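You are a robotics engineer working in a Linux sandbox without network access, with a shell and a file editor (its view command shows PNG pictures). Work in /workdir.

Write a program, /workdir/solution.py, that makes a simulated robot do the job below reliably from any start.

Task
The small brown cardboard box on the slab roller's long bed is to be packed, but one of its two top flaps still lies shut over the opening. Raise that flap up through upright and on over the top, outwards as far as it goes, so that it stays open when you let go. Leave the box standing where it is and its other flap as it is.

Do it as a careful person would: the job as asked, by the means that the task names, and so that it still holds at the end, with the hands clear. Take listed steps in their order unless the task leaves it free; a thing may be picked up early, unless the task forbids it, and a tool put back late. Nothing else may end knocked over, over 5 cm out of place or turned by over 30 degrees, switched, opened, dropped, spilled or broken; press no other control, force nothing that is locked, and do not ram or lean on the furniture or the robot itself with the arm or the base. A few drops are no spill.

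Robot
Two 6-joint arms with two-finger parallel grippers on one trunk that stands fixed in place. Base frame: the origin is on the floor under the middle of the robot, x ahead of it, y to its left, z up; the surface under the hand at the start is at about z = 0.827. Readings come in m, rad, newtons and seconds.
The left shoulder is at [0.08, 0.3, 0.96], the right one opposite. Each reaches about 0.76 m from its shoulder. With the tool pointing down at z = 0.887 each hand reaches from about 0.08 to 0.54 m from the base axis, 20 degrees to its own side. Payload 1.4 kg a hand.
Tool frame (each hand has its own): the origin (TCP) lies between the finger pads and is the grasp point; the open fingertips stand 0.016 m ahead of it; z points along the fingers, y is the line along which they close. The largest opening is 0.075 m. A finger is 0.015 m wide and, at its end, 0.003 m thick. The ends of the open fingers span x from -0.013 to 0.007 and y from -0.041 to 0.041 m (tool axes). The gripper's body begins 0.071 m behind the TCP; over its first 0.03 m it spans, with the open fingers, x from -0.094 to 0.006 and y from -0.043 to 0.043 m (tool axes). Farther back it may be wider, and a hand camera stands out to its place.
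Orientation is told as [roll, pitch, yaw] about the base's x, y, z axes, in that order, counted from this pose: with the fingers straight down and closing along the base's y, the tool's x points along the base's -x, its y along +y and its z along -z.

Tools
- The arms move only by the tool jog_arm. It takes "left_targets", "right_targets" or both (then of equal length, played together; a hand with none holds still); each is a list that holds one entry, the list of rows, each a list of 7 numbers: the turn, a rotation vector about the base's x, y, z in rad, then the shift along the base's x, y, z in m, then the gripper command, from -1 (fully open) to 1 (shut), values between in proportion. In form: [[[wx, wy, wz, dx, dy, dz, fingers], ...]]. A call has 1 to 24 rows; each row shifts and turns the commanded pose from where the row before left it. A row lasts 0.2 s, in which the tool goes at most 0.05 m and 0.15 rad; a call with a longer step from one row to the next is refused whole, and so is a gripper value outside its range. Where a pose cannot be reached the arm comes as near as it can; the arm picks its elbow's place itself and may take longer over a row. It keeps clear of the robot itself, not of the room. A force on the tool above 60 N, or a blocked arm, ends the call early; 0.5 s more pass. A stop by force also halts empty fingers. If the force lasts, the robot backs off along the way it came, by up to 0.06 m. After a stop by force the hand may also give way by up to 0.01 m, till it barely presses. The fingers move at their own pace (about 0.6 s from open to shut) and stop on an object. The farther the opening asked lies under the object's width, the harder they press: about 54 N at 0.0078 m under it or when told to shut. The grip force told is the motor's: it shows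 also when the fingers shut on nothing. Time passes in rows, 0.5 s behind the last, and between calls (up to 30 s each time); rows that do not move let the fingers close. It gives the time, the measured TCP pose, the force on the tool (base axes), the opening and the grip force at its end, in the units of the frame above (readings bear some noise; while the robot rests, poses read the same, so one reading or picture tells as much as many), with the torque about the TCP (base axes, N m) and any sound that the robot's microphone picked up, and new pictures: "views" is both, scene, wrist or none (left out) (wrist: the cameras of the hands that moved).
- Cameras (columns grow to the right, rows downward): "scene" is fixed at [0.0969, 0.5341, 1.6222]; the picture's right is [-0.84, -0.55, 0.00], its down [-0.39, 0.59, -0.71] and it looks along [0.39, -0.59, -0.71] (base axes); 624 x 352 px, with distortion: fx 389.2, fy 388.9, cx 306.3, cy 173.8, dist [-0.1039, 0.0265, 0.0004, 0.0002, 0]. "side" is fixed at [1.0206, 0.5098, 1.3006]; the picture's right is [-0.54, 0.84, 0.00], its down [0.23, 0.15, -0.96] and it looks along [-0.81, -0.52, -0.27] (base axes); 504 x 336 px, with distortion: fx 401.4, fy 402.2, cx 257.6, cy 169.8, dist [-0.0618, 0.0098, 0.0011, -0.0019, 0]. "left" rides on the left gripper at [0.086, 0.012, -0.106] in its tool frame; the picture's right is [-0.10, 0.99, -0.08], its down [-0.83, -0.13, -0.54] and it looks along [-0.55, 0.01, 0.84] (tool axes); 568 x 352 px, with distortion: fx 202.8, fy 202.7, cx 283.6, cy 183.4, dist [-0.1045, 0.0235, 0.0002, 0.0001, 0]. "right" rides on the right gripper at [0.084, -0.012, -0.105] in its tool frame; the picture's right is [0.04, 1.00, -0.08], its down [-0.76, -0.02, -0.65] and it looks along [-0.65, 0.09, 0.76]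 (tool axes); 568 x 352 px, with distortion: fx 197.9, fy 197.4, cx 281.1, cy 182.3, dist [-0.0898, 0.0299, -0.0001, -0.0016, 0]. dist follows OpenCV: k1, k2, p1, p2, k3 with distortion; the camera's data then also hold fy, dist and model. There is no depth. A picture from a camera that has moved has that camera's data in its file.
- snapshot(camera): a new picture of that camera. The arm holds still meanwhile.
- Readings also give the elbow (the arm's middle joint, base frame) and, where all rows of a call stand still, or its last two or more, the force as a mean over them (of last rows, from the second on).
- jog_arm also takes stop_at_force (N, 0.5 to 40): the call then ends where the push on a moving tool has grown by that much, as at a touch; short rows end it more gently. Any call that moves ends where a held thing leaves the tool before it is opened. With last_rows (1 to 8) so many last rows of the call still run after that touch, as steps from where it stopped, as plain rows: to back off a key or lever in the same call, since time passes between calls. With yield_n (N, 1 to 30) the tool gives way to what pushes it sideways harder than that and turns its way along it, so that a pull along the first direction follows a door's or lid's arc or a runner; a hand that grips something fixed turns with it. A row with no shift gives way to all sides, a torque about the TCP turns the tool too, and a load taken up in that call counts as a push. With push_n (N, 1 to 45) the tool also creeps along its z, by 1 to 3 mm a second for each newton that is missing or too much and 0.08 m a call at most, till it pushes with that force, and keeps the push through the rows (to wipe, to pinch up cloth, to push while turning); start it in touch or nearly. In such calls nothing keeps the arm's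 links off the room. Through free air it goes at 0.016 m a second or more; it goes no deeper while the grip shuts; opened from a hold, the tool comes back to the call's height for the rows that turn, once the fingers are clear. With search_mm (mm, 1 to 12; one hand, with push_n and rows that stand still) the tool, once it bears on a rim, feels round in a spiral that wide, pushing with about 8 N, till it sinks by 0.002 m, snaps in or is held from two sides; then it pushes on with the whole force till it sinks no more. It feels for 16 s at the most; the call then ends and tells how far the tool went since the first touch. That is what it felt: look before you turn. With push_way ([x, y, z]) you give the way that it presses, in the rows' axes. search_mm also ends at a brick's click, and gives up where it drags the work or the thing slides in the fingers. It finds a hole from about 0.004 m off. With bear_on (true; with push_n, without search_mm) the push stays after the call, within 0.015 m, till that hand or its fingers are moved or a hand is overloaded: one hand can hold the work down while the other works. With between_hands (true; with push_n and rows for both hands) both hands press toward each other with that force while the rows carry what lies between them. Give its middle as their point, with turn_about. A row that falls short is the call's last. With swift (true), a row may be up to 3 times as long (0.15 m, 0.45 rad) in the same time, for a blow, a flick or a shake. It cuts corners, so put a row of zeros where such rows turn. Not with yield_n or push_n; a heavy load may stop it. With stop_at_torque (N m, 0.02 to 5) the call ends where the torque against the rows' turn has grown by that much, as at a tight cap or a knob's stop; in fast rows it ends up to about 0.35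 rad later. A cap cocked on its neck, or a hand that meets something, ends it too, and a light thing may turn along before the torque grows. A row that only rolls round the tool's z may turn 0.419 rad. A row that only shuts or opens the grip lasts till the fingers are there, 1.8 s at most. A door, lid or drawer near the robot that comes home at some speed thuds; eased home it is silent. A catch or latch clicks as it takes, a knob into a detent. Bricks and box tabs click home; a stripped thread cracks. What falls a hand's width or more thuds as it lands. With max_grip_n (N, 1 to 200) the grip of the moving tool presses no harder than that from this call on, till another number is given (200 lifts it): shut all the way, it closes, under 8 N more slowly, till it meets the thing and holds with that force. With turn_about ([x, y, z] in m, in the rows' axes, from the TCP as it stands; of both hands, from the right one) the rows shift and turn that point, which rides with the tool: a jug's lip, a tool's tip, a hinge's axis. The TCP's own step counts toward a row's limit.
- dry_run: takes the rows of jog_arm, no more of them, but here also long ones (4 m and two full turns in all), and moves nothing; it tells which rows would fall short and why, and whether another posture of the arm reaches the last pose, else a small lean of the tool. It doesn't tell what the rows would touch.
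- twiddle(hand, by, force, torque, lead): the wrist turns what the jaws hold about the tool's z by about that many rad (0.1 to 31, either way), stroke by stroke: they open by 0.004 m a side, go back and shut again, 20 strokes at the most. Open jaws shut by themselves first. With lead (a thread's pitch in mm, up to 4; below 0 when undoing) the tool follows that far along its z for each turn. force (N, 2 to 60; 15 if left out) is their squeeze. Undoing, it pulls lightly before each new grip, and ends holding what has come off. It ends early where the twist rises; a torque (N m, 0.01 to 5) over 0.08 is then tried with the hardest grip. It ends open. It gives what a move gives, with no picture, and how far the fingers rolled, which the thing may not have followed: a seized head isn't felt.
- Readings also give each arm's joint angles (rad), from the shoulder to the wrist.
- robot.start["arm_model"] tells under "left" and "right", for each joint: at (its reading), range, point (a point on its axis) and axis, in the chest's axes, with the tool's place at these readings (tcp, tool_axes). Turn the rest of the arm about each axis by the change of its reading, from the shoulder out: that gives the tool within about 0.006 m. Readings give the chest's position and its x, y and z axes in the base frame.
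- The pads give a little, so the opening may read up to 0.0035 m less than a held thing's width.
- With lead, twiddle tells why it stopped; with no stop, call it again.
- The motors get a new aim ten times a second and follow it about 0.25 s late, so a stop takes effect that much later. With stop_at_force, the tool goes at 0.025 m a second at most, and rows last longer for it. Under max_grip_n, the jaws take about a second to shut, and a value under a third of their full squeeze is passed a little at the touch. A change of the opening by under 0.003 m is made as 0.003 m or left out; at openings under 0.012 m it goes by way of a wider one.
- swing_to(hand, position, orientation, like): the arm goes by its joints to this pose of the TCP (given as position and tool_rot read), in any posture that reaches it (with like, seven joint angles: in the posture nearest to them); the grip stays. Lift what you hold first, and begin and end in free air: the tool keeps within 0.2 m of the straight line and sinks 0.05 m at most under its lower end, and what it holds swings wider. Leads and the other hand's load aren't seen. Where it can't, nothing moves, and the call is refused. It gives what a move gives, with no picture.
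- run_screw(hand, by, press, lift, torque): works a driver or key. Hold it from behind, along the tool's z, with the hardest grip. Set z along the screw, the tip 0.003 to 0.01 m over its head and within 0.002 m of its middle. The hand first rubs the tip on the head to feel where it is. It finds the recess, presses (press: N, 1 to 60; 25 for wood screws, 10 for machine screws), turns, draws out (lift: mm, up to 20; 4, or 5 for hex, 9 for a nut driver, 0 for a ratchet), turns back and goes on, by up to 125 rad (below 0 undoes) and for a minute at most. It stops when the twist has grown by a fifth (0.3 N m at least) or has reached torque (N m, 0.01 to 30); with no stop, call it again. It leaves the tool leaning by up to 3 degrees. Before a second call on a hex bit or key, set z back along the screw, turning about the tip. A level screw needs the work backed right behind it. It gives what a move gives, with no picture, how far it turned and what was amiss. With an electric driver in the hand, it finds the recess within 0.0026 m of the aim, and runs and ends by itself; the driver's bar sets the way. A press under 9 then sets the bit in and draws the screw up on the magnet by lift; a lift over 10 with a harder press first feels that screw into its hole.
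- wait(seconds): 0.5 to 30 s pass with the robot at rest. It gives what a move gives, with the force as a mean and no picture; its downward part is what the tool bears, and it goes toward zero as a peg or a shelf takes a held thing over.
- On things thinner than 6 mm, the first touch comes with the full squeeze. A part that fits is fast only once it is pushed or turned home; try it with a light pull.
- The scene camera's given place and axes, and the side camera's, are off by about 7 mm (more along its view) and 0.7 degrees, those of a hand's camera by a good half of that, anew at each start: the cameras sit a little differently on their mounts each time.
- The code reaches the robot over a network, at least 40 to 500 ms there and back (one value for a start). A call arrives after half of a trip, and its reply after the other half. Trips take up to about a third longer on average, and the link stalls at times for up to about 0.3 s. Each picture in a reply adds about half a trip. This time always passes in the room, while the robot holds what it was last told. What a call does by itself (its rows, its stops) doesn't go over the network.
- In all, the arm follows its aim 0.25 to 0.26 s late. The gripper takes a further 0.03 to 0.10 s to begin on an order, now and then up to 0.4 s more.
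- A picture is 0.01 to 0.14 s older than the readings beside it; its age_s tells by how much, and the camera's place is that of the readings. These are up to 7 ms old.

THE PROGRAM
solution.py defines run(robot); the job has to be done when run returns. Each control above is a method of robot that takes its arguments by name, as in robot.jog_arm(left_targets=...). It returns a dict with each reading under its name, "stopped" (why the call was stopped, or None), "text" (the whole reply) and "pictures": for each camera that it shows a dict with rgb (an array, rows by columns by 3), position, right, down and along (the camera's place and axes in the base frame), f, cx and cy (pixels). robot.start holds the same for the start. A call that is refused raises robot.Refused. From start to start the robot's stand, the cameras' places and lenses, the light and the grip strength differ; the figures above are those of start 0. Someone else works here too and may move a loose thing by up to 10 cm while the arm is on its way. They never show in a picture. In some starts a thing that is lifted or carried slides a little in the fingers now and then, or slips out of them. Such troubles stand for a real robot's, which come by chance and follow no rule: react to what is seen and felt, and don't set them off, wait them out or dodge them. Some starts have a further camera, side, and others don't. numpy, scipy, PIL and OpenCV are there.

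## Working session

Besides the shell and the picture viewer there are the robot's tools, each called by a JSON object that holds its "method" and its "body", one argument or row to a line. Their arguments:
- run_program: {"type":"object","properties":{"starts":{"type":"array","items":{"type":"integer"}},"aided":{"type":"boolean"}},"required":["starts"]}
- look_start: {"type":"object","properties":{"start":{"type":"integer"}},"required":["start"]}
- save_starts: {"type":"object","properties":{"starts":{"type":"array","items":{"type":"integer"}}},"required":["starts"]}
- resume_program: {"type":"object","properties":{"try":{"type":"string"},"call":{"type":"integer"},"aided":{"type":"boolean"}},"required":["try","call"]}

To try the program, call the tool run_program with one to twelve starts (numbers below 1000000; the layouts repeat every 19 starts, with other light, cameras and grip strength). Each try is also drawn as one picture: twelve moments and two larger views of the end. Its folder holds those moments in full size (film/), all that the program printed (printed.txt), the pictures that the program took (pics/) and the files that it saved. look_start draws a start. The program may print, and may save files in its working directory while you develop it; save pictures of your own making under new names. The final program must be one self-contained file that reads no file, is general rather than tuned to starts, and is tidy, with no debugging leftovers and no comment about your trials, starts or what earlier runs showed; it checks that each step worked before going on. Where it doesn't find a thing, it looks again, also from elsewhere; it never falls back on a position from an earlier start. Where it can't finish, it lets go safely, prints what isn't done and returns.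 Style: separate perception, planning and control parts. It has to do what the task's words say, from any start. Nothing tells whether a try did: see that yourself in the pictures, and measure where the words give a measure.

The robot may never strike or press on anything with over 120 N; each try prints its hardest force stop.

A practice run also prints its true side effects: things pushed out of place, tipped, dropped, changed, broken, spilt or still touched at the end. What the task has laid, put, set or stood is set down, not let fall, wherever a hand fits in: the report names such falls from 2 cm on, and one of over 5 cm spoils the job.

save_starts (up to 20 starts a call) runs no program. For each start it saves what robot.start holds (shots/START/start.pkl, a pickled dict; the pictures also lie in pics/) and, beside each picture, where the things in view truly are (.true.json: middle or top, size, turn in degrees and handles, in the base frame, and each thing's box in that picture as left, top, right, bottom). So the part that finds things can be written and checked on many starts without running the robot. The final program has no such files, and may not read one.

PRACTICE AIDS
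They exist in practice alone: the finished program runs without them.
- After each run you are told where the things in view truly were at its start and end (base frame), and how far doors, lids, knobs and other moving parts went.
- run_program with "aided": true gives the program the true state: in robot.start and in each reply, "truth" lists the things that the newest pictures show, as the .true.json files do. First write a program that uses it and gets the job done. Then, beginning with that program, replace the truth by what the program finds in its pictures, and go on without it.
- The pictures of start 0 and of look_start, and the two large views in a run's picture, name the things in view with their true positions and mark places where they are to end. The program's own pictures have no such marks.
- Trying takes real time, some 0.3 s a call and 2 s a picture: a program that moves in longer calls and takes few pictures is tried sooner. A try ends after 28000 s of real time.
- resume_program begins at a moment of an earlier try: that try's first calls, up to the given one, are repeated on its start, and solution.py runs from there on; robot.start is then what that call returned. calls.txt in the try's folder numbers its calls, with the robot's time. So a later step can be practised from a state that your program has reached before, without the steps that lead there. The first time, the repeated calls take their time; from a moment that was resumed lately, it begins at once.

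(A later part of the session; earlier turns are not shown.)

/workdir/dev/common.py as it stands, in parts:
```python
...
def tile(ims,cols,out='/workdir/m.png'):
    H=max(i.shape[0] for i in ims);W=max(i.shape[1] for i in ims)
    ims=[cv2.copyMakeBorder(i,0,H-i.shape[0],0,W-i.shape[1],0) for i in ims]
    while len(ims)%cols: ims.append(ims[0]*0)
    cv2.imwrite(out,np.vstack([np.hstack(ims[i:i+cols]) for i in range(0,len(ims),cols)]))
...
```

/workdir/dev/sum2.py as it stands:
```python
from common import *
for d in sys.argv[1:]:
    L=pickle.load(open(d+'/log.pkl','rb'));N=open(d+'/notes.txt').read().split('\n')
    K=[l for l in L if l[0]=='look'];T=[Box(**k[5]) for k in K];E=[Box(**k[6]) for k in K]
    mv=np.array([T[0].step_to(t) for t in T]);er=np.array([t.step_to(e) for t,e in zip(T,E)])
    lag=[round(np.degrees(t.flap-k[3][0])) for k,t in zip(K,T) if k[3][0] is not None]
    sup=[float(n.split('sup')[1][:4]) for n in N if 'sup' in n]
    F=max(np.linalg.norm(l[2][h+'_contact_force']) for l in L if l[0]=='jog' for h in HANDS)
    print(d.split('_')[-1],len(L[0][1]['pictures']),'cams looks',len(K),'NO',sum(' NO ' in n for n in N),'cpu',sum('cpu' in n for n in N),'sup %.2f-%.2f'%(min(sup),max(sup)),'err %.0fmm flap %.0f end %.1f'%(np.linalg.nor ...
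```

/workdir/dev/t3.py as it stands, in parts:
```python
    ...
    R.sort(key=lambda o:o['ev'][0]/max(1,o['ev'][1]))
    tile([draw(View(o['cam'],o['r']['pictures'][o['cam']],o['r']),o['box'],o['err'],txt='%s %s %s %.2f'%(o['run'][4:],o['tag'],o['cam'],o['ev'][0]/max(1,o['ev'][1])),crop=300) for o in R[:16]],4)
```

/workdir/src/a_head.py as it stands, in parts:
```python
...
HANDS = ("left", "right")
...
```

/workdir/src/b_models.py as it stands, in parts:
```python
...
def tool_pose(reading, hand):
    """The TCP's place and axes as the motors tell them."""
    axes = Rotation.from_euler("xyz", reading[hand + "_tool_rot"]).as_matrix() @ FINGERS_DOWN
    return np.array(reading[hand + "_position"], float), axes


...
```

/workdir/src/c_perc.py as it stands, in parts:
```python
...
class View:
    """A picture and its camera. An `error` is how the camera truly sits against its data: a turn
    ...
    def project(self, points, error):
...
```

{"method": "run_program", "body": {
  "starts": [2000,2001,2002,2003,2004,2005,2007,2009,2010,2011,2016,2017],
  "aided": true
}}

```text
start 2000: the program ran to its end; ended at 633 s after 406 calls; force stops 0; side effects: none; picture: runs/009_start2000/film.png
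truly, at the start (base frame, m): cardboard box right flap middle [0.567, 0.05, 1.026], turned to -88.0 degrees (shut -88.0, open 165.0); cardboard box left flap middle [0.573, -0.115, 0.988], turned to 150.5 degrees (shut -88.0, open 165.0); small cardboard box middle [0.565, -0.006, 0.929], turned 93.0 degrees; slab roller mat middle [0.771, 0.249, 0.829], its own corners [[1.13, -0.233, 0.83], [1.027, 0.789, 0.834], [0.419, 0.733, 0.83], [0.521, -0.289, 0.831]], 100% lying open; slab roller crank middle [0.821, -0.392, 0.886], turned to -0.0 degrees (shut 0.0, open 1260.0); hardboard shim middle [0.826, -0.324, 0.826], turned 96.0 degrees; slab roller carriage middle [0.816, -0.413, 0.792], slid to -0.0 (shut 0.0, open 1.1)
truly, at the end (base frame, m): cardboard box right flap middle [0.578, 0.091, 0.992], turned to 163.6 degrees (shut -88.0, open 165.0); cardboard box left flap middle [0.574, -0.118, 0.988], turned to 151.1 degrees (shut -88.0, open 165.0); small cardboard box middle [0.574, -0.008, 0.929], turned 89.0 degrees
truly, parts that move: cardboard box right flap turns from -88 (shut) to 165 (open) degrees: -88 at the start, -88 to 163.6 on the way, 163.6 at the end; cardboard box left flap turns from -88 (shut) to 165 (open) degrees: 150.5 at the start, 150.5 to 151.1 on the way, 151.1 at the end; slab roller crank turns from 0 (shut) to 1260 (open) degrees: -0 at the start, -0 to -0 on the way, -0 at the end; slab roller carriage slides from 0 (shut) to 1100 (open) mm: -0 at the start, -0 to -0 on the way, -0 at the end
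The flap is not fully open: the flap stays short of its stop

start 2001: the program ran to its end; ended at 211 s after 133 calls; force stops 0; side effects: none; picture: runs/009_start2001/film.png
truly, at the start (base frame, m): cardboard box right flap middle [0.525, 0.035, 1.018], turned to -88.0 degrees (shut -88.0, open 165.0); cardboard box left flap middle [0.528, -0.128, 0.981], turned to 150.4 degrees (shut -88.0, open 165.0); small cardboard box middle [0.522, -0.02, 0.923], turned 92.0 degrees; slab roller mat middle [0.734, 0.229, 0.824], its own corners [[1.081, -0.262, 0.826], [1.005, 0.762, 0.829], [0.395, 0.723, 0.826], [0.471, -0.302, 0.826]], 100% lying open; hardboard shim middle [0.775, -0.345, 0.821], turned 94.0 degrees; slab roller crank middle [0.768, -0.412, 0.881], turned to -0.0 degrees (shut 0.0, open 1260.0); slab roller carriage middle [0.762, -0.433, 0.788], slid to -0.0 (shut 0.0, open 1.1)
truly, at the end (base frame, m): cardboard box right flap middle [0.525, 0.077, 0.985], turned to 165.0 degrees (shut -88.0, open 165.0); cardboard box left flap middle [0.529, -0.128, 0.981], turned to 150.7 degrees (shut -88.0, open 165.0); small cardboard box middle [0.524, -0.02, 0.923], turned 91.0 degrees
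truly, parts that move: cardboard box right flap turns from -88 (shut) to 165 (open) degrees: -88 at the start, -88 to 165 on the way, 165 at the end; cardboard box left flap turns from -88 (shut) to 165 (open) degrees: 150.4 at the start, 150.4 to 150.7 on the way, 150.7 at the end; slab roller crank turns from 0 (shut) to 1260 (open) degrees: -0 at the start, -0 to -0 on the way, -0 at the end; slab roller carriage slides from 0 (shut) to 1100 (open) mm: -0 at the start, -0 to -0 on the way, -0 at the end
The flap is folded out to its stop and stays there.

start 2002: the program ran to its end; ended at 177 s after 61 calls; force stops 0; side effects: card box tipped; card box was pushed out of place; card box was dropped, not set down; picture: runs/009_start2002/film.png
truly, at the start (base frame, m): cardboard box right flap middle [0.575, 0.026, 1.033], turned to -88.0 degrees (shut -88.0, open 165.0); cardboard box left flap middle [0.57, -0.14, 0.995], turned to 150.5 degrees (shut -88.0, open 165.0); small cardboard box middle [0.569, -0.03, 0.935], turned 89.0 degrees; slab roller mat middle [0.791, 0.212, 0.834], its own corners [[1.119, -0.293, 0.836], [1.082, 0.734, 0.839], [0.472, 0.718, 0.836], [0.508, -0.309, 0.836]], 100% lying open; hardboard shim middle [0.81, -0.363, 0.831], turned 92.0 degrees; slab roller crank middle [0.8, -0.431, 0.891], turned to -0.0 degrees (shut 0.0, open 1260.0); slab roller carriage middle [0.794, -0.452, 0.798], slid to -0.0 (shut 0.0, open 1.1)
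truly, at the end (base frame, m): cardboard box right flap middle [0.463, -0.216, 0.074], turned to -87.6 degrees (shut -88.0, open 165.0)
truly, parts that move: cardboard box right flap turns from -88 (shut) to 165 (open) degrees: -88 at the start, -88 to -82.8 on the way, -87.6 at the end; cardboard box left flap turns from -88 (shut) to 165 (open) degrees: 150.5 at the start, 150.5 to 150.6 on the way, 150.6 at the end; slab roller crank turns from 0 (shut) to 1260 (open) degrees: -0 at the start, -0 to -0 on the way, -0 at the end; slab roller carriage slides from 0 (shut) to 1100 (open) mm: -0 at the start, -0 to -0 on the way, -0 at the end
Backing off: lost sight of the box
The flap is not fully open: the box can't be seen

start 2003: the program ran to its end; ended at 219 s after 136 calls; force stops 0; side effects: none; picture: runs/009_start2003/film.png
truly, at the start (base frame, m): cardboard box right flap middle [0.543, -0.073, 1.052], turned to -88.0 degrees (shut -88.0, open 165.0); cardboard box left flap middle [0.515, -0.256, 1.009], turned to 151.3 degrees (shut -88.0, open 165.0); small cardboard box middle [0.53, -0.134, 0.942], turned 82.0 degrees; slab roller mat middle [0.776, 0.077, 0.831], its own corners [[1.043, -0.462, 0.832], [1.125, 0.562, 0.836], [0.517, 0.617, 0.832], [0.434, -0.408, 0.833]], 100% lying open
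truly, at the end (base frame, m): cardboard box right flap middle [0.548, -0.026, 1.014], turned to 165.0 degrees (shut -88.0, open 165.0); cardboard box left flap middle [0.515, -0.257, 1.009], turned to 151.7 degrees (shut -88.0, open 165.0); small cardboard box middle [0.53, -0.134, 0.943], turned 82.0 degrees
truly, parts that move: cardboard box right flap turns from -88 (shut) to 165 (open) degrees: -88 at the start, -88 to 165 on the way, 165 at the end; cardboard box left flap turns from -88 (shut) to 165 (open) degrees: 151.3 at the start, 151.3 to 151.7 on the way, 151.7 at the end; slab roller crank turns from 0 (shut) to 1260 (open) degrees: -0 at the start, -0 to -0 on the way, -0 at the end; slab roller carriage slides from 0 (shut) to 1100 (open) mm: -0 at the start, -0 to -0 on the way, -0 at the end
The flap is folded out to its stop and stays there.

start 2004: the program ran to its end; ended at 174 s after 128 calls; force stops 0; side effects: none; picture: runs/009_start2004/film.png
truly, at the start (base frame, m): cardboard box right flap middle [0.539, -0.041, 1.038], turned to -88.0 degrees (shut -88.0, open 165.0); cardboard box left flap middle [0.52, -0.207, 1.0], turned to 150.5 degrees (shut -88.0, open 165.0); small cardboard box middle [0.528, -0.096, 0.94], turned 84.0 degrees; hardboard shim middle [0.739, -0.45, 0.835], turned 87.0 degrees; slab roller crank middle [0.724, -0.516, 0.896], turned to -0.0 degrees (shut 0.0, open 1260.0); slab roller carriage middle [0.716, -0.536, 0.802], slid to -0.0 (shut 0.0, open 1.1); slab roller mat middle [0.768, 0.125, 0.839], its own corners [[1.053, -0.405, 0.84], [1.101, 0.621, 0.844], [0.491, 0.656, 0.84], [0.443, -0.37, 0.841]], 100% lying open
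truly, at the end (base frame, m): cardboard box right flap middle [0.542, 0.002, 1.004], turned to 165.0 degrees (shut -88.0, open 165.0); cardboard box left flap middle [0.52, -0.208, 1.0], turned to 150.7 degrees (shut -88.0, open 165.0); small cardboard box middle [0.529, -0.097, 0.94], turned 84.0 degrees
truly, parts that move: cardboard box right flap turns from -88 (shut) to 165 (open) degrees: -88 at the start, -88 to 165 on the way, 165 at the end; cardboard box left flap turns from -88 (shut) to 165 (open) degrees: 150.5 at the start, 150.5 to 150.7 on the way, 150.7 at the end; slab roller crank turns from 0 (shut) to 1260 (open) degrees: -0 at the start, -0 to -0 on the way, -0 at the end; slab roller carriage slides from 0 (shut) to 1100 (open) mm: -0 at the start, -0 to -0 on the way, -0 at the end
The flap is folded out to its stop and stays there.

start 2005: the program ran to its end; ended at 536 s after 381 calls; force stops 0; side effects: none; picture: runs/009_start2005/film.png
truly, at the start (base frame, m): cardboard box right flap middle [0.51, -0.051, 1.053], turned to -88.0 degrees (shut -88.0, open 165.0); cardboard box left flap middle [0.485, -0.234, 1.011], turned to 150.8 degrees (shut -88.0, open 165.0); small cardboard box middle [0.498, -0.112, 0.945], turned 83.0 degrees; hardboard shim middle [0.697, -0.472, 0.831], turned 86.0 degrees; slab roller crank middle [0.68, -0.538, 0.891], turned to -0.0 degrees (shut 0.0, open 1260.0); slab roller carriage middle [0.671, -0.558, 0.798], slid to -0.0 (shut 0.0, open 1.1); slab roller mat middle [0.744, 0.101, 0.834], its own corners [[1.012, -0.438, 0.835], [1.092, 0.587, 0.839], [0.484, 0.64, 0.835], [0.403, -0.384, 0.836]], 100% lying open
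truly, at the end (base frame, m): cardboard box right flap middle [0.521, 0.0, 1.016], turned to 161.3 degrees (shut -88.0, open 165.0); cardboard box left flap middle [0.488, -0.231, 1.011], turned to 151.1 degrees (shut -88.0, open 165.0); small cardboard box middle [0.503, -0.11, 0.945], turned 82.0 degrees
truly, parts that move: cardboard box right flap turns from -88 (shut) to 165 (open) degrees: -88 at the start, -88 to 161.3 on the way, 161.3 at the end; cardboard box left flap turns from -88 (shut) to 165 (open) degrees: 150.8 at the start, 150.8 to 151.1 on the way, 151.1 at the end; slab roller crank turns from 0 (shut) to 1260 (open) degrees: -0 at the start, -0 to -0 on the way, -0 at the end; slab roller carriage slides from 0 (shut) to 1100 (open) mm: -0 at the start, -0 to -0 on the way, -0 at the end
The flap is not fully open: the flap stays short of its stop

start 2007: the program ran to its end; ended at 194 s after 139 calls; force stops 0; side effects: none; picture: runs/009_start2007/film.png
truly, at the start (base frame, m): cardboard box right flap middle [0.568, 0.026, 1.028], turned to -88.0 degrees (shut -88.0, open 165.0); cardboard box left flap middle [0.564, -0.144, 0.989], turned to 150.5 degrees (shut -88.0, open 165.0); small cardboard box middle [0.563, -0.031, 0.928], turned 89.0 degrees; slab roller mat middle [0.782, 0.209, 0.826], its own corners [[1.109, -0.296, 0.827], [1.072, 0.731, 0.831], [0.462, 0.715, 0.827], [0.499, -0.312, 0.828]], 100% lying open; hardboard shim middle [0.801, -0.366, 0.822], turned 92.0 degrees; slab roller crank middle [0.791, -0.434, 0.883], turned to -0.0 degrees (shut 0.0, open 1260.0); slab roller carriage middle [0.785, -0.454, 0.789], slid to -0.0 (shut 0.0, open 1.1)
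truly, at the end (base frame, m): cardboard box right flap middle [0.567, 0.07, 0.994], turned to 164.6 degrees (shut -88.0, open 165.0); cardboard box left flap middle [0.565, -0.144, 0.989], turned to 150.7 degrees (shut -88.0, open 165.0); small cardboard box middle [0.563, -0.031, 0.928], turned 90.0 degrees
truly, parts that move: cardboard box right flap turns from -88 (shut) to 165 (open) degrees: -88 at the start, -88 to 164.6 on the way, 164.6 at the end; cardboard box left flap turns from -88 (shut) to 165 (open) degrees: 150.5 at the start, 150.5 to 150.7 on the way, 150.7 at the end; slab roller crank turns from 0 (shut) to 1260 (open) degrees: -0 at the start, -0 to -0 on the way, -0 at the end; slab roller carriage slides from 0 (shut) to 1100 (open) mm: -0 at the start, -0 to -0 on the way, -0 at the end
The flap is folded out to its stop and stays there.

start 2009: the program ran to its end; ended at 234 s after 136 calls; force stops 0; side effects: none; picture: runs/009_start2009/film.png
truly, at the start (base frame, m): cardboard box right flap middle [0.572, -0.049, 1.028], turned to -88.0 degrees (shut -88.0, open 165.0); cardboard box left flap middle [0.555, -0.22, 0.989], turned to 150.5 degrees (shut -88.0, open 165.0); small cardboard box middle [0.562, -0.106, 0.927], turned 85.0 degrees; hardboard shim middle [0.776, -0.457, 0.82], turned 88.0 degrees; slab roller crank middle [0.761, -0.524, 0.88], turned to -0.0 degrees (shut 0.0, open 1260.0); slab roller carriage middle [0.753, -0.544, 0.787], slid to -0.0 (shut 0.0, open 1.1)
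truly, at the end (base frame, m): cardboard box right flap middle [0.574, -0.004, 0.993], turned to 164.6 degrees (shut -88.0, open 165.0); cardboard box left flap middle [0.554, -0.22, 0.989], turned to 150.9 degrees (shut -88.0, open 165.0); small cardboard box middle [0.562, -0.106, 0.927], turned 85.0 degrees
truly, parts that move: cardboard box right flap turns from -88 (shut) to 165 (open) degrees: -88 at the start, -88 to 164.6 on the way, 164.6 at the end; cardboard box left flap turns from -88 (shut) to 165 (open) degrees: 150.5 at the start, 150.5 to 150.9 on the way, 150.9 at the end; slab roller crank turns from 0 (shut) to 1260 (open) degrees: -0 at the start, -0 to -0 on the way, -0 at the end; slab roller carriage slides from 0 (shut) to 1100 (open) mm: -0 at the start, -0 to -0 on the way, -0 at the end
The flap is folded out to its stop and stays there.

start 2010: the program ran to its end; ended at 401 s after 300 calls; force stops 0; side effects: none; picture: runs/009_start2010/film.png
truly, at the start (base frame, m): cardboard box right flap middle [0.571, 0.076, 1.037], turned to -88.0 degrees (shut -88.0, open 165.0); cardboard box left flap middle [0.577, -0.097, 0.997], turned to 150.6 degrees (shut -88.0, open 165.0); small cardboard box middle [0.569, 0.018, 0.935], turned 93.0 degrees; slab roller mat middle [0.772, 0.272, 0.83], its own corners [[1.133, -0.209, 0.831], [1.026, 0.813, 0.835], [0.418, 0.755, 0.831], [0.525, -0.267, 0.832]], 100% lying open; slab roller crank middle [0.825, -0.368, 0.887], turned to -0.0 degrees (shut 0.0, open 1260.0); hardboard shim middle [0.83, -0.3, 0.826], turned 96.0 degrees; slab roller carriage middle [0.82, -0.389, 0.793], slid to -0.0 (shut 0.0, open 1.1)
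truly, at the end (base frame, m): cardboard box right flap middle [0.567, 0.122, 1.001], turned to 163.2 degrees (shut -88.0, open 165.0); cardboard box left flap middle [0.579, -0.098, 0.997], turned to 150.9 degrees (shut -88.0, open 165.0); small cardboard box middle [0.57, 0.017, 0.935], turned 93.0 degrees
truly, parts that move: cardboard box right flap turns from -88 (shut) to 165 (open) degrees: -88 at the start, -88 to 163.2 on the way, 163.2 at the end; cardboard box left flap turns from -88 (shut) to 165 (open) degrees: 150.6 at the start, 150.6 to 150.9 on the way, 150.9 at the end; slab roller crank turns from 0 (shut) to 1260 (open) degrees: -0 at the start, -0 to -0 on the way, -0 at the end; slab roller carriage slides from 0 (shut) to 1100 (open) mm: -0 at the start, -0 to -0 on the way, -0 at the end
The flap is folded out to its stop and stays there.

start 2011: the program ran to its end; ended at 318 s after 160 calls; force stops 0; side effects: none; picture: runs/009_start2011/film.png
truly, at the start (base frame, m): cardboard box right flap middle [0.565, -0.029, 1.043], turned to -88.0 degrees (shut -88.0, open 165.0); cardboard box left flap middle [0.544, -0.212, 1.0], turned to 151.0 degrees (shut -88.0, open 165.0); small cardboard box middle [0.554, -0.09, 0.934], turned 84.0 degrees; hardboard shim middle [0.759, -0.448, 0.819], turned 87.0 degrees; slab roller crank middle [0.743, -0.514, 0.88], turned to -0.0 degrees (shut 0.0, open 1260.0); slab roller carriage middle [0.734, -0.534, 0.786], slid to -0.0 (shut 0.0, open 1.1); slab roller mat middle [0.797, 0.126, 0.823], its own corners [[1.073, -0.408, 0.824], [1.137, 0.617, 0.828], [0.528, 0.661, 0.824], [0.463, -0.364, 0.825]], 100% lying open
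truly, at the end (base frame, m): cardboard box right flap middle [0.61, 0.017, 1.075], turned to 24.2 degrees (shut -88.0, open 165.0); cardboard box left flap middle [0.445, -0.156, 1.003], turned to 151.7 degrees (shut -88.0, open 165.0); small cardboard box middle [0.526, -0.067, 0.935], turned 47.0 degrees
truly, parts that move: cardboard box right flap turns from -88 (shut) to 165 (open) degrees: -88 at the start, -88 to 24.2 on the way, 24.2 at the end; cardboard box left flap turns from -88 (shut) to 165 (open) degrees: 151 at the start, 151 to 151.7 on the way, 151.7 at the end; slab roller crank turns from 0 (shut) to 1260 (open) degrees: -0 at the start, -0 to -0 on the way, -0 at the end; slab roller carriage slides from 0 (shut) to 1100 (open) mm: -0 at the start, -0 to -0 on the way, -0 at the end
Backing off: the box has moved
Backing off: lost sight of the box
The flap is not fully open: the box is out of reach

start 2016: the program ran to its end; ended at 188 s after 137 calls; force stops 0; side effects: none; picture: runs/009_start2016/film.png
truly, at the start (base frame, m): cardboard box right flap middle [0.597, -0.023, 1.025], turned to -88.0 degrees (shut -88.0, open 165.0); cardboard box left flap middle [0.574, -0.187, 0.987], turned to 150.5 degrees (shut -88.0, open 165.0); small cardboard box middle [0.585, -0.078, 0.928], turned 83.0 degrees; hardboard shim middle [0.785, -0.437, 0.825], turned 85.0 degrees; slab roller crank middle [0.767, -0.503, 0.885], turned to -0.0 degrees (shut 0.0, open 1260.0); slab roller carriage middle [0.758, -0.523, 0.791], slid to -0.0 (shut 0.0, open 1.1)
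truly, at the end (base frame, m): cardboard box right flap middle [0.601, 0.015, 0.991], turned to 165.0 degrees (shut -88.0, open 165.0); cardboard box left flap middle [0.573, -0.192, 0.988], turned to 150.8 degrees (shut -88.0, open 165.0); small cardboard box middle [0.585, -0.082, 0.928], turned 82.0 degrees
truly, parts that move: cardboard box right flap turns from -88 (shut) to 165 (open) degrees: -88 at the start, -88 to 165 on the way, 165 at the end; cardboard box left flap turns from -88 (shut) to 165 (open) degrees: 150.5 at the start, 150.5 to 150.8 on the way, 150.8 at the end; slab roller crank turns from 0 (shut) to 1260 (open) degrees: -0 at the start, -0 to -0 on the way, -0 at the end; slab roller carriage slides from 0 (shut) to 1100 (open) mm: -0 at the start, -0 to -0 on the way, -0 at the end
The flap is folded out to its stop and stays there.

start 2017: the program ran to its end; ended at 176 s after 128 calls; force stops 0; side effects: none; picture: runs/009_start2017/film.png
truly, at the start (base frame, m): cardboard box right flap middle [0.513, -0.064, 1.039], turned to -88.0 degrees (shut -88.0, open 165.0); cardboard box left flap middle [0.484, -0.228, 1.001], turned to 150.5 degrees (shut -88.0, open 165.0); small cardboard box middle [0.499, -0.118, 0.941], turned 81.0 degrees; hardboard shim middle [0.688, -0.484, 0.837], turned 84.0 degrees; slab roller crank middle [0.669, -0.549, 0.897], turned to -0.0 degrees (shut 0.0, open 1260.0); slab roller carriage middle [0.659, -0.568, 0.804], slid to -0.0 (shut 0.0, open 1.1); slab roller mat middle [0.755, 0.088, 0.84], its own corners [[1.004, -0.46, 0.842], [1.119, 0.561, 0.845], [0.513, 0.636, 0.842], [0.397, -0.385, 0.842]], 100% lying open
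truly, at the end (base frame, m): cardboard box right flap middle [0.519, -0.022, 1.005], turned to 165.0 degrees (shut -88.0, open 165.0); cardboard box left flap middle [0.484, -0.228, 1.001], turned to 150.8 degrees (shut -88.0, open 165.0); small cardboard box middle [0.499, -0.118, 0.941], turned 81.0 degrees
truly, parts that move: cardboard box right flap turns from -88 (shut) to 165 (open) degrees: -88 at the start, -88 to 165 on the way, 165 at the end; cardboard box left flap turns from -88 (shut) to 165 (open) degrees: 150.5 at the start, 150.5 to 150.8 on the way, 150.8 at the end; slab roller crank turns from 0 (shut) to 1260 (open) degrees: -0 at the start, -0 to -0 on the way, -0 at the end; slab roller carriage slides from 0 (shut) to 1100 (open) mm: -0 at the start, -0 to -0 on the way, -0 at the end
The flap is folded out to its stop and stays there.
```

```bash
cd /workdir; python dev/sum2.py runs/009*; for s in 2002 2011; do echo == $s; cat runs/009_start$s/notes.txt; done
```

```text
start2000 4 cams looks 63 NO 0 cpu 2 sup 0.54-0.67 err 8mm flap 4 end -2.5 mv 9mm 4deg end 9mm lag [-6, -5, -7, -2, -3, -2] F15
start2001 4 cams looks 21 NO 0 cpu 1 sup 0.46-0.58 err 9mm flap 3 end -1.1 mv 7mm 2deg end 2mm lag [-3, 0, -2, -2, 1, 0] F13
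start2002 4 cams looks 11 NO 4 cpu 5 sup 0.49-0.55 err 393mm flap 6 end -5.8 mv 390mm 45deg end 390mm lag [-36] F13
start2003 4 cams looks 21 NO 0 cpu 1 sup 0.48-0.61 err 7mm flap 3 end -1.1 mv 2mm 1deg end 1mm lag [0, -1, 1, -3, -5, -4] F13
start2004 4 cams looks 21 NO 0 cpu 1 sup 0.52-0.65 err 10mm flap 3 end -0.9 mv 1mm 1deg end 1mm lag [-1, 1, 0, -3, 3, 1] F11
start2005 4 cams looks 63 NO 0 cpu 2 sup 0.41-0.62 err 13mm flap 4 end -2.4 mv 8mm 2deg end 5mm lag [-2, 2, -1, -4, -2, -2] F12
start2007 4 cams looks 21 NO 0 cpu 1 sup 0.48-0.57 err 14mm flap 4 end -1.3 mv 2mm 0deg end 1mm lag [1, 2, -1, -4, -2, -2] F14
start2009 4 cams looks 21 NO 0 cpu 1 sup 0.47-0.57 err 12mm flap 3 end -1.1 mv 2mm 0deg end 0mm lag [-4, 6, 7, -7, -6, -3] F15
start2010 4 cams looks 49 NO 0 cpu 1 sup 0.51-0.64 err 9mm flap 4 end -1.6 mv 3mm 1deg end 1mm lag [-5, -1, -1, -4, -6, -6] F15
start2011 4 cams looks 26 NO 1 cpu 4 sup 0.43-0.63 err 16mm flap 15 end -0.6 mv 38mm 37deg end 37mm lag [-2, -9, -19, -11] F14
start2016 4 cams looks 21 NO 0 cpu 1 sup 0.54-0.63 err 10mm flap 3 end -2.3 mv 4mm 1deg end 4mm lag [-5, -3, -3, -3, 4, 3] F13
start2017 4 cams looks 21 NO 0 cpu 1 sup 0.49-0.60 err 11mm flap 2 end -1.2 mv 4mm 1deg end 1mm lag [-4, -4, -3, 0, 1, -3] F15
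== 2002
t 11 ok sup0.49 crl est -89 true -88 err[ 3 -3  3] mv[0 0 0] [0 0 0] cpu18
Lift (0.015, 52, 65, 56) (0, 45, 75, 60) 0.028
Brace (-45, 75, -60)
t 34 ok sup0.52 crl est -88 true -88 err[ 2 -1  4] mv[0 0 0] [0 0 0]
t 42 ok sup0.55 crl est -88 true -88 err[ 3 -2  3] mv[0 0 0] [0 0 0]
t 51 ok sup0.53 crl est -88 true -88 err[ 3 -1  4] mv[0 0 0] [0 0 0]
t 59 ok sup0.51 crl est -87 true -88 err[ 3 -2  3] mv[0 0 0] [0 0 0]
t 68 ok sup0.54 crl est -89 true -88 err[ 3 -2  3] mv[0 0 0] [0 0 0]
t 76 ok sup0.51 crl est -89 true -88 err[ 3 -2  3] mv[0 0 0] [0 0 0]
t 91 NO sup0.51 crl est -89 cmd -51 true -88 err[  5 -11 -36] mv[-1  8 39] [ -6 -13   2] cpu22
t124 NO sup0.51 crl est -89 true -83 err[362 116 101] mv[-359 -118  -99] [ -6 -43  12] cpu20
t149 NO sup0.51 crl est -89 true -83 err[362 116 101] mv[-359 -118  -99] [ -6 -43  12] cpu23
t176 NO sup0.51 crl est -89 true -83 err[362 116 101] mv[-359 -118  -99] [ -6 -43  12] cpu21
== 2011
t 10 ok sup0.55 crl est -88 true -88 err[4 1 7] mv[0 0 0] [0 0 0] cpu20
Lift (0.015, 45, 65, 64) (0, 45, 65, 64) 0.028
Brace (-45, 75, -60)
t 34 ok sup0.60 crl est -88 true -88 err[2 1 5] mv[0 0 0] [0 0 0]
t 42 ok sup0.63 crl est -88 true -88 err[0 1 6] mv[0 0 0] [0 0 0]
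t 51 ok sup0.62 crl est -88 true -88 err[0 1 6] mv[ 0 -1  0] [0 0 0]
t 58 ok sup0.59 crl est -88 true -88 err[2 2 6] mv[ 0 -1  0] [0 0 0]
t 65 ok sup0.58 crl est -87 true -88 err[2 3 6] mv[ 0 -1  0] [0 0 0]
t 74 ok sup0.61 crl est -88 true -88 err[2 3 6] mv[ 0 -1  0] [0 0 0]
t 87 ok sup0.54 crl est -53 cmd -51 true -53 err[3 3 5] mv[-6  1  5] [ 0 -5 -4]
t 96 ok sup0.54 crl est -25 cmd -14 true -23 err[4 4 4] mv[-34  16   6] [ -1  -6 -24] cpu23
t130 ok sup0.54 crl est -24 true -22 err[2 4 5] mv[-14  12   1] [ -1   0 -22]
Lift (0.015, 52, 58, 64) (-0.01, 40, 88, 60) 0.028
Brace (-45, 85, -60)
t139 ok sup0.58 crl est -24 true -22 err[3 3 5] mv[-14  12   1] [ -1   0 -22]
t148 ok sup0.58 crl est -23 true -22 err[2 3 5] mv[-14  12   1] [ -1   0 -22]
t156 ok sup0.58 crl est -23 true -22 err[1 3 4] mv[-14  12   1] [ -1   0 -22]
t164 ok sup0.56 crl est -22 true -22 err[1 2 4] mv[-14  12   1] [ -1   0 -22]
t170 ok sup0.55 crl est -22 true -22 err[1 3 4] mv[-14  12   1] [ -1   0 -22]
t177 ok sup0.54 crl est -22 true -22 err[1 3 4] mv[-14  12   1] [ -1   0 -22]
t190 NO sup0.54 crl est -22 cmd  12 true  -7 err[ 12 -11   2] mv[-24  27   3] [ -3   0 -37] cpu19
t221 ok sup0.43 crl est  -7 true  -7 err[4 2 5] mv[-29  23   1] [ -1  -1 -37] cpu21
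Lift (0.015, 52, 58, 64) (-0.01, 40, 88, 60) 0.028
Brace (-30, 85, -60)
t247 ok sup0.50 crl est  -7 true  -7 err[4 3 6] mv[-29  23   1] [ -1  -1 -37]
t255 ok sup0.54 crl est  -6 true  -7 err[4 3 6] mv[-29  23   1] [ -1  -1 -37]
t264 ok sup0.55 crl est  -7 true  -7 err[4 5 6] mv[-29  23   1] [ -1  -1 -37]
t270 ok sup0.52 crl est  -7 true  -7 err[3 5 6] mv[-29  23   1] [ -1  -1 -37]
t277 ok sup0.53 crl est  -6 true  -7 err[3 5 7] mv[-29  23   1] [ -1  -1 -37]
t285 ok sup0.52 crl est  -7 true  -7 err[3 7 6] mv[-29  23   1] [ -1  -1 -37]
t297 ok sup0.56 crl est  13 cmd  25 true  14 err[2 8 4] mv[-25  26   3] [ -2   0 -37]
t317 ok sup0.53 crl est  24 true  24 err[4 7 5] mv[-29  24   2] [ -2  -1 -37]
Fold (-0.02, 0, 85, 0) (-0.02, -35, 85, 0) 0.02
```

View /workdir/runs/009_start2002/film.png

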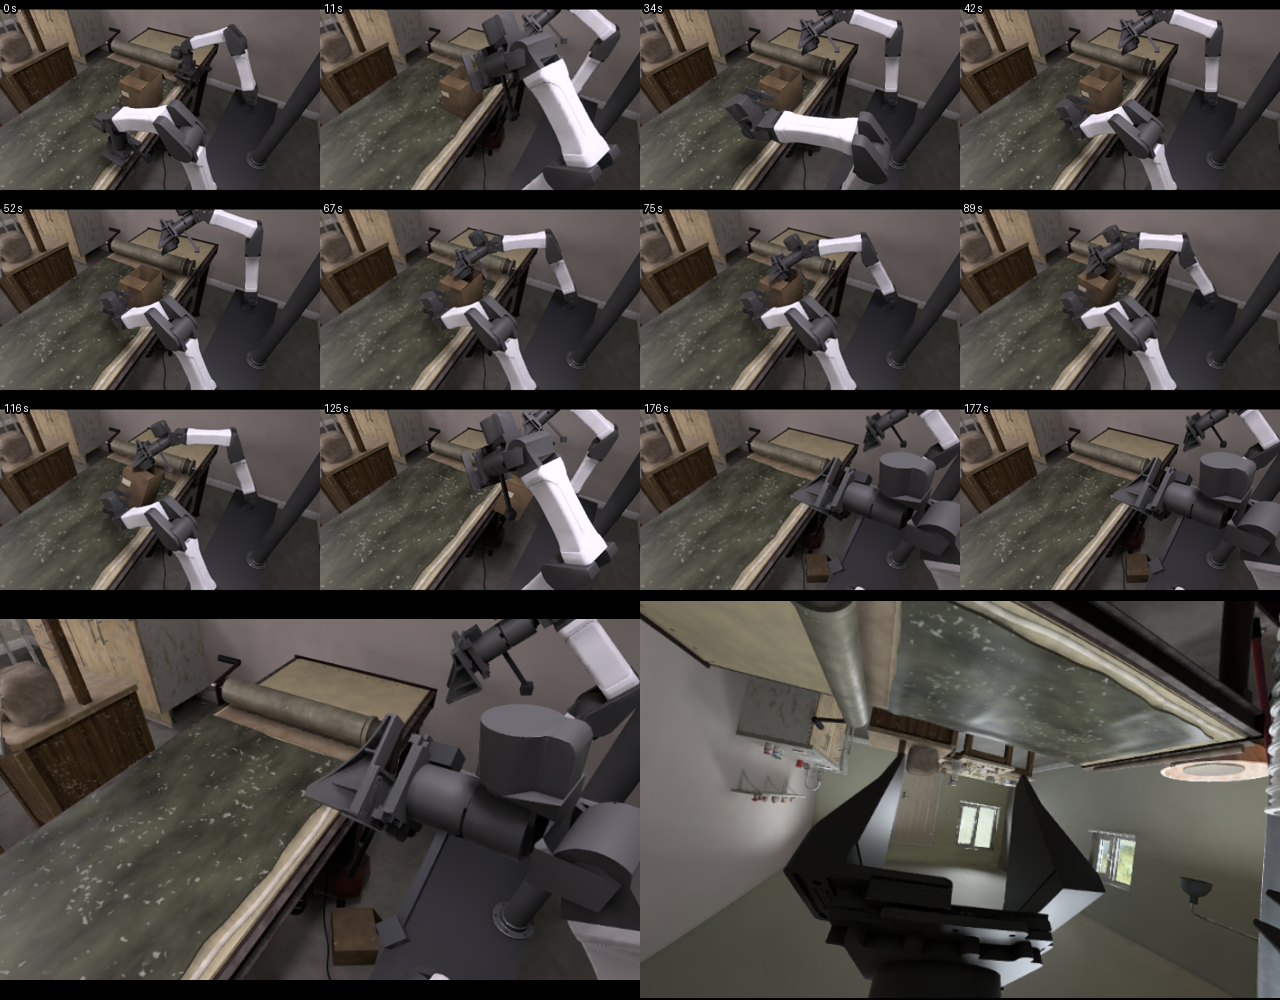

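```bash
cd /workdir; cat > dev/show.py <<'E'
from common import *
ims=[]
for a in sys.argv[1:]:
    d,ks=a.split(':');L=pickle.load(open(glob.glob('runs/'+d)[0]+'/log.pkl','rb'));K=[l for l in L if l[0]=='look']
    for k in ks.split(','):
        for n,p in K[int(k)][1][:3]:
            im=cv2.resize((255*(p['rgb'][:,:,::-1]/255.)**0.6).astype(np.uint8),(568,352));cv2.putText(im,'%s %s %s'%(d,k,n),(5,15),0,0.5,(0,255,255),1);ims.append(im)
tile(ims,3)
E
python dev/show.py 009_start2002:6,7 009_start2011:7
```

```text
(no output)
```

View /workdir/m.png

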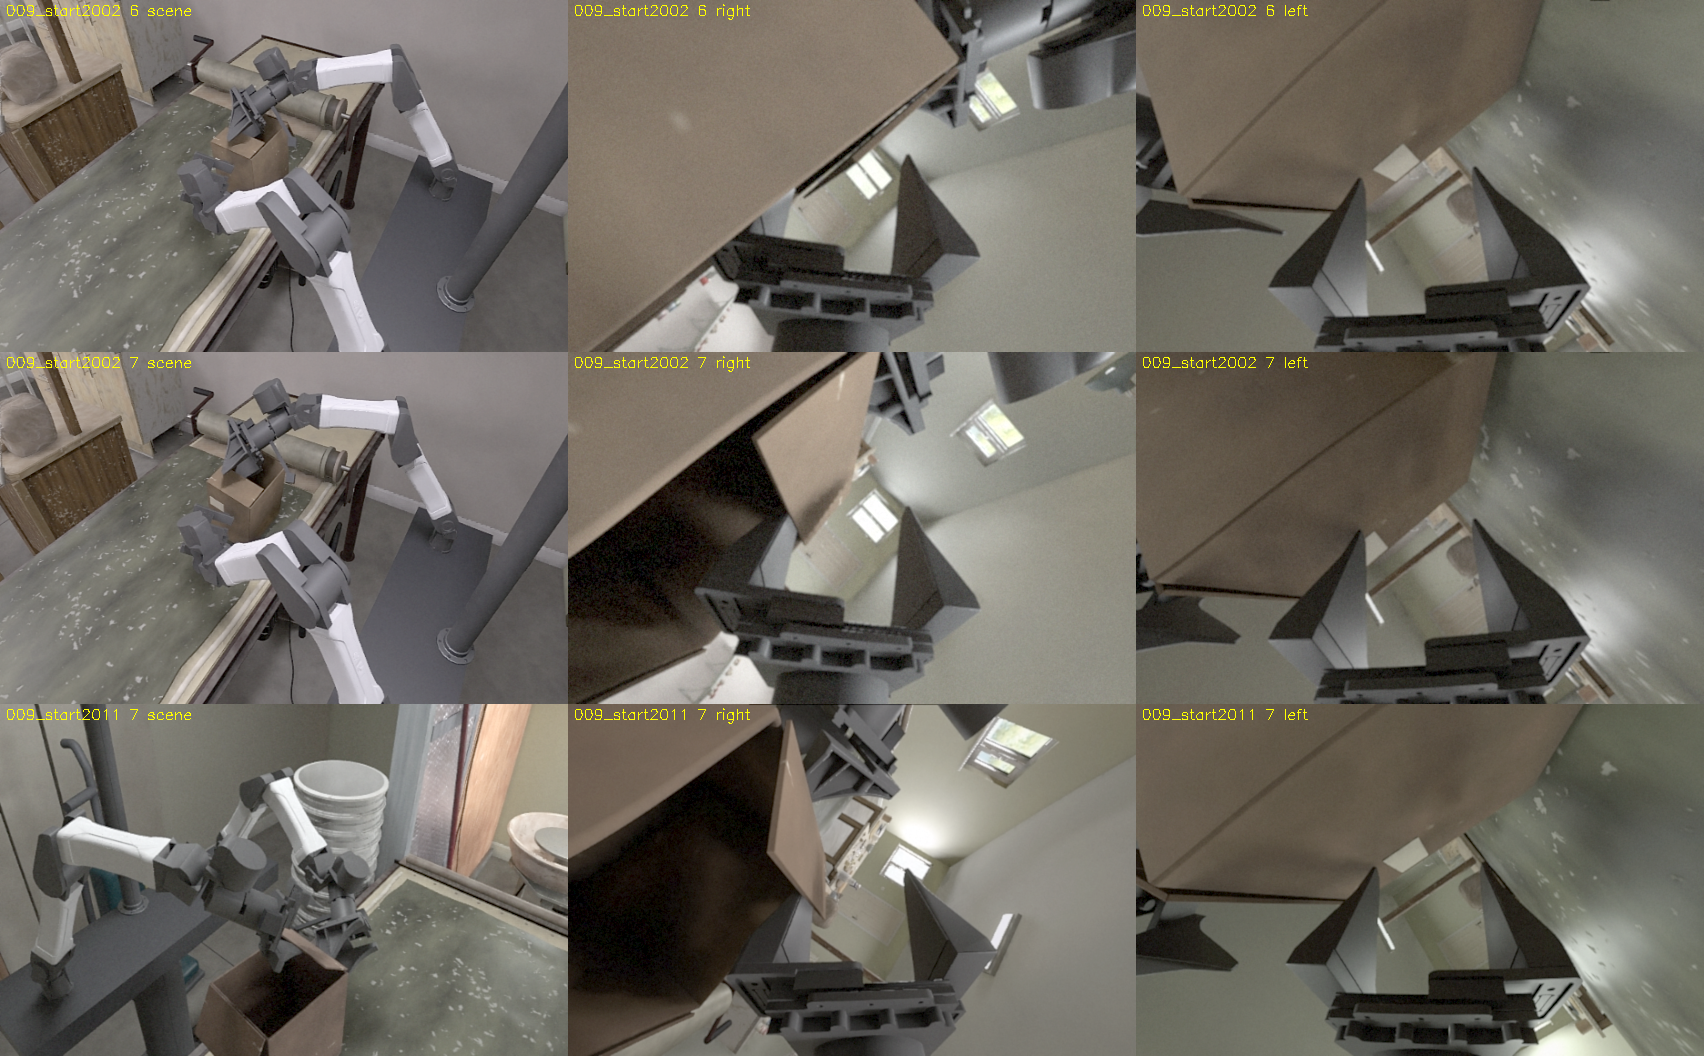

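```bash
cd /workdir/dev; python - <<'E'
from common import *
C={h:[] for h in HANDS}
for f in glob.glob('../shots/*/start.pkl'):
    st=pickle.load(open(f,'rb'))
    for h in HANDS:
        p,R=tool_pose(st,h);C[h].append((np.array(st['pictures'][h]['position'])-p)@R)
for h in HANDS: print(h,np.min(C[h],0),np.mean(C[h],0),np.max(C[h],0))
ims=[]
for d,k in (('009_start2011',6),('009_start2011',7),('008_start13',6),('008_start1',6)):
    L=pickle.load(open('../runs/%s/log.pkl'%d,'rb'));K=[l for l in L if l[0]=='look'][k]
    for n,p in K[1]:
        if n in HANDS: continue
        V=View(n,p,K[2]);pp,R=tool_pose(K[2],'right');c=V.project(pp[None]-0.05*R[:,2],np.zeros(6))[0]
        sc=3;M=np.array([[sc,0,250-sc*c[0]],[0,sc,250-sc*c[1]]])
        ims.append(cv2.warpAffine((255*(p['rgb'][:,:,::-1]/255.)**0.6).astype(np.uint8),M,(500,500),flags=cv2.INTER_CUBIC))
tile(ims,3)
E
```

```text
left [ 0.0788  0.0015 -0.1096] [ 0.0852  0.0072 -0.1063] [ 0.0914  0.013  -0.1034]
right [ 0.0775 -0.0143 -0.1087] [ 0.0833 -0.0091 -0.1055] [ 0.0887 -0.0028 -0.1025]
```

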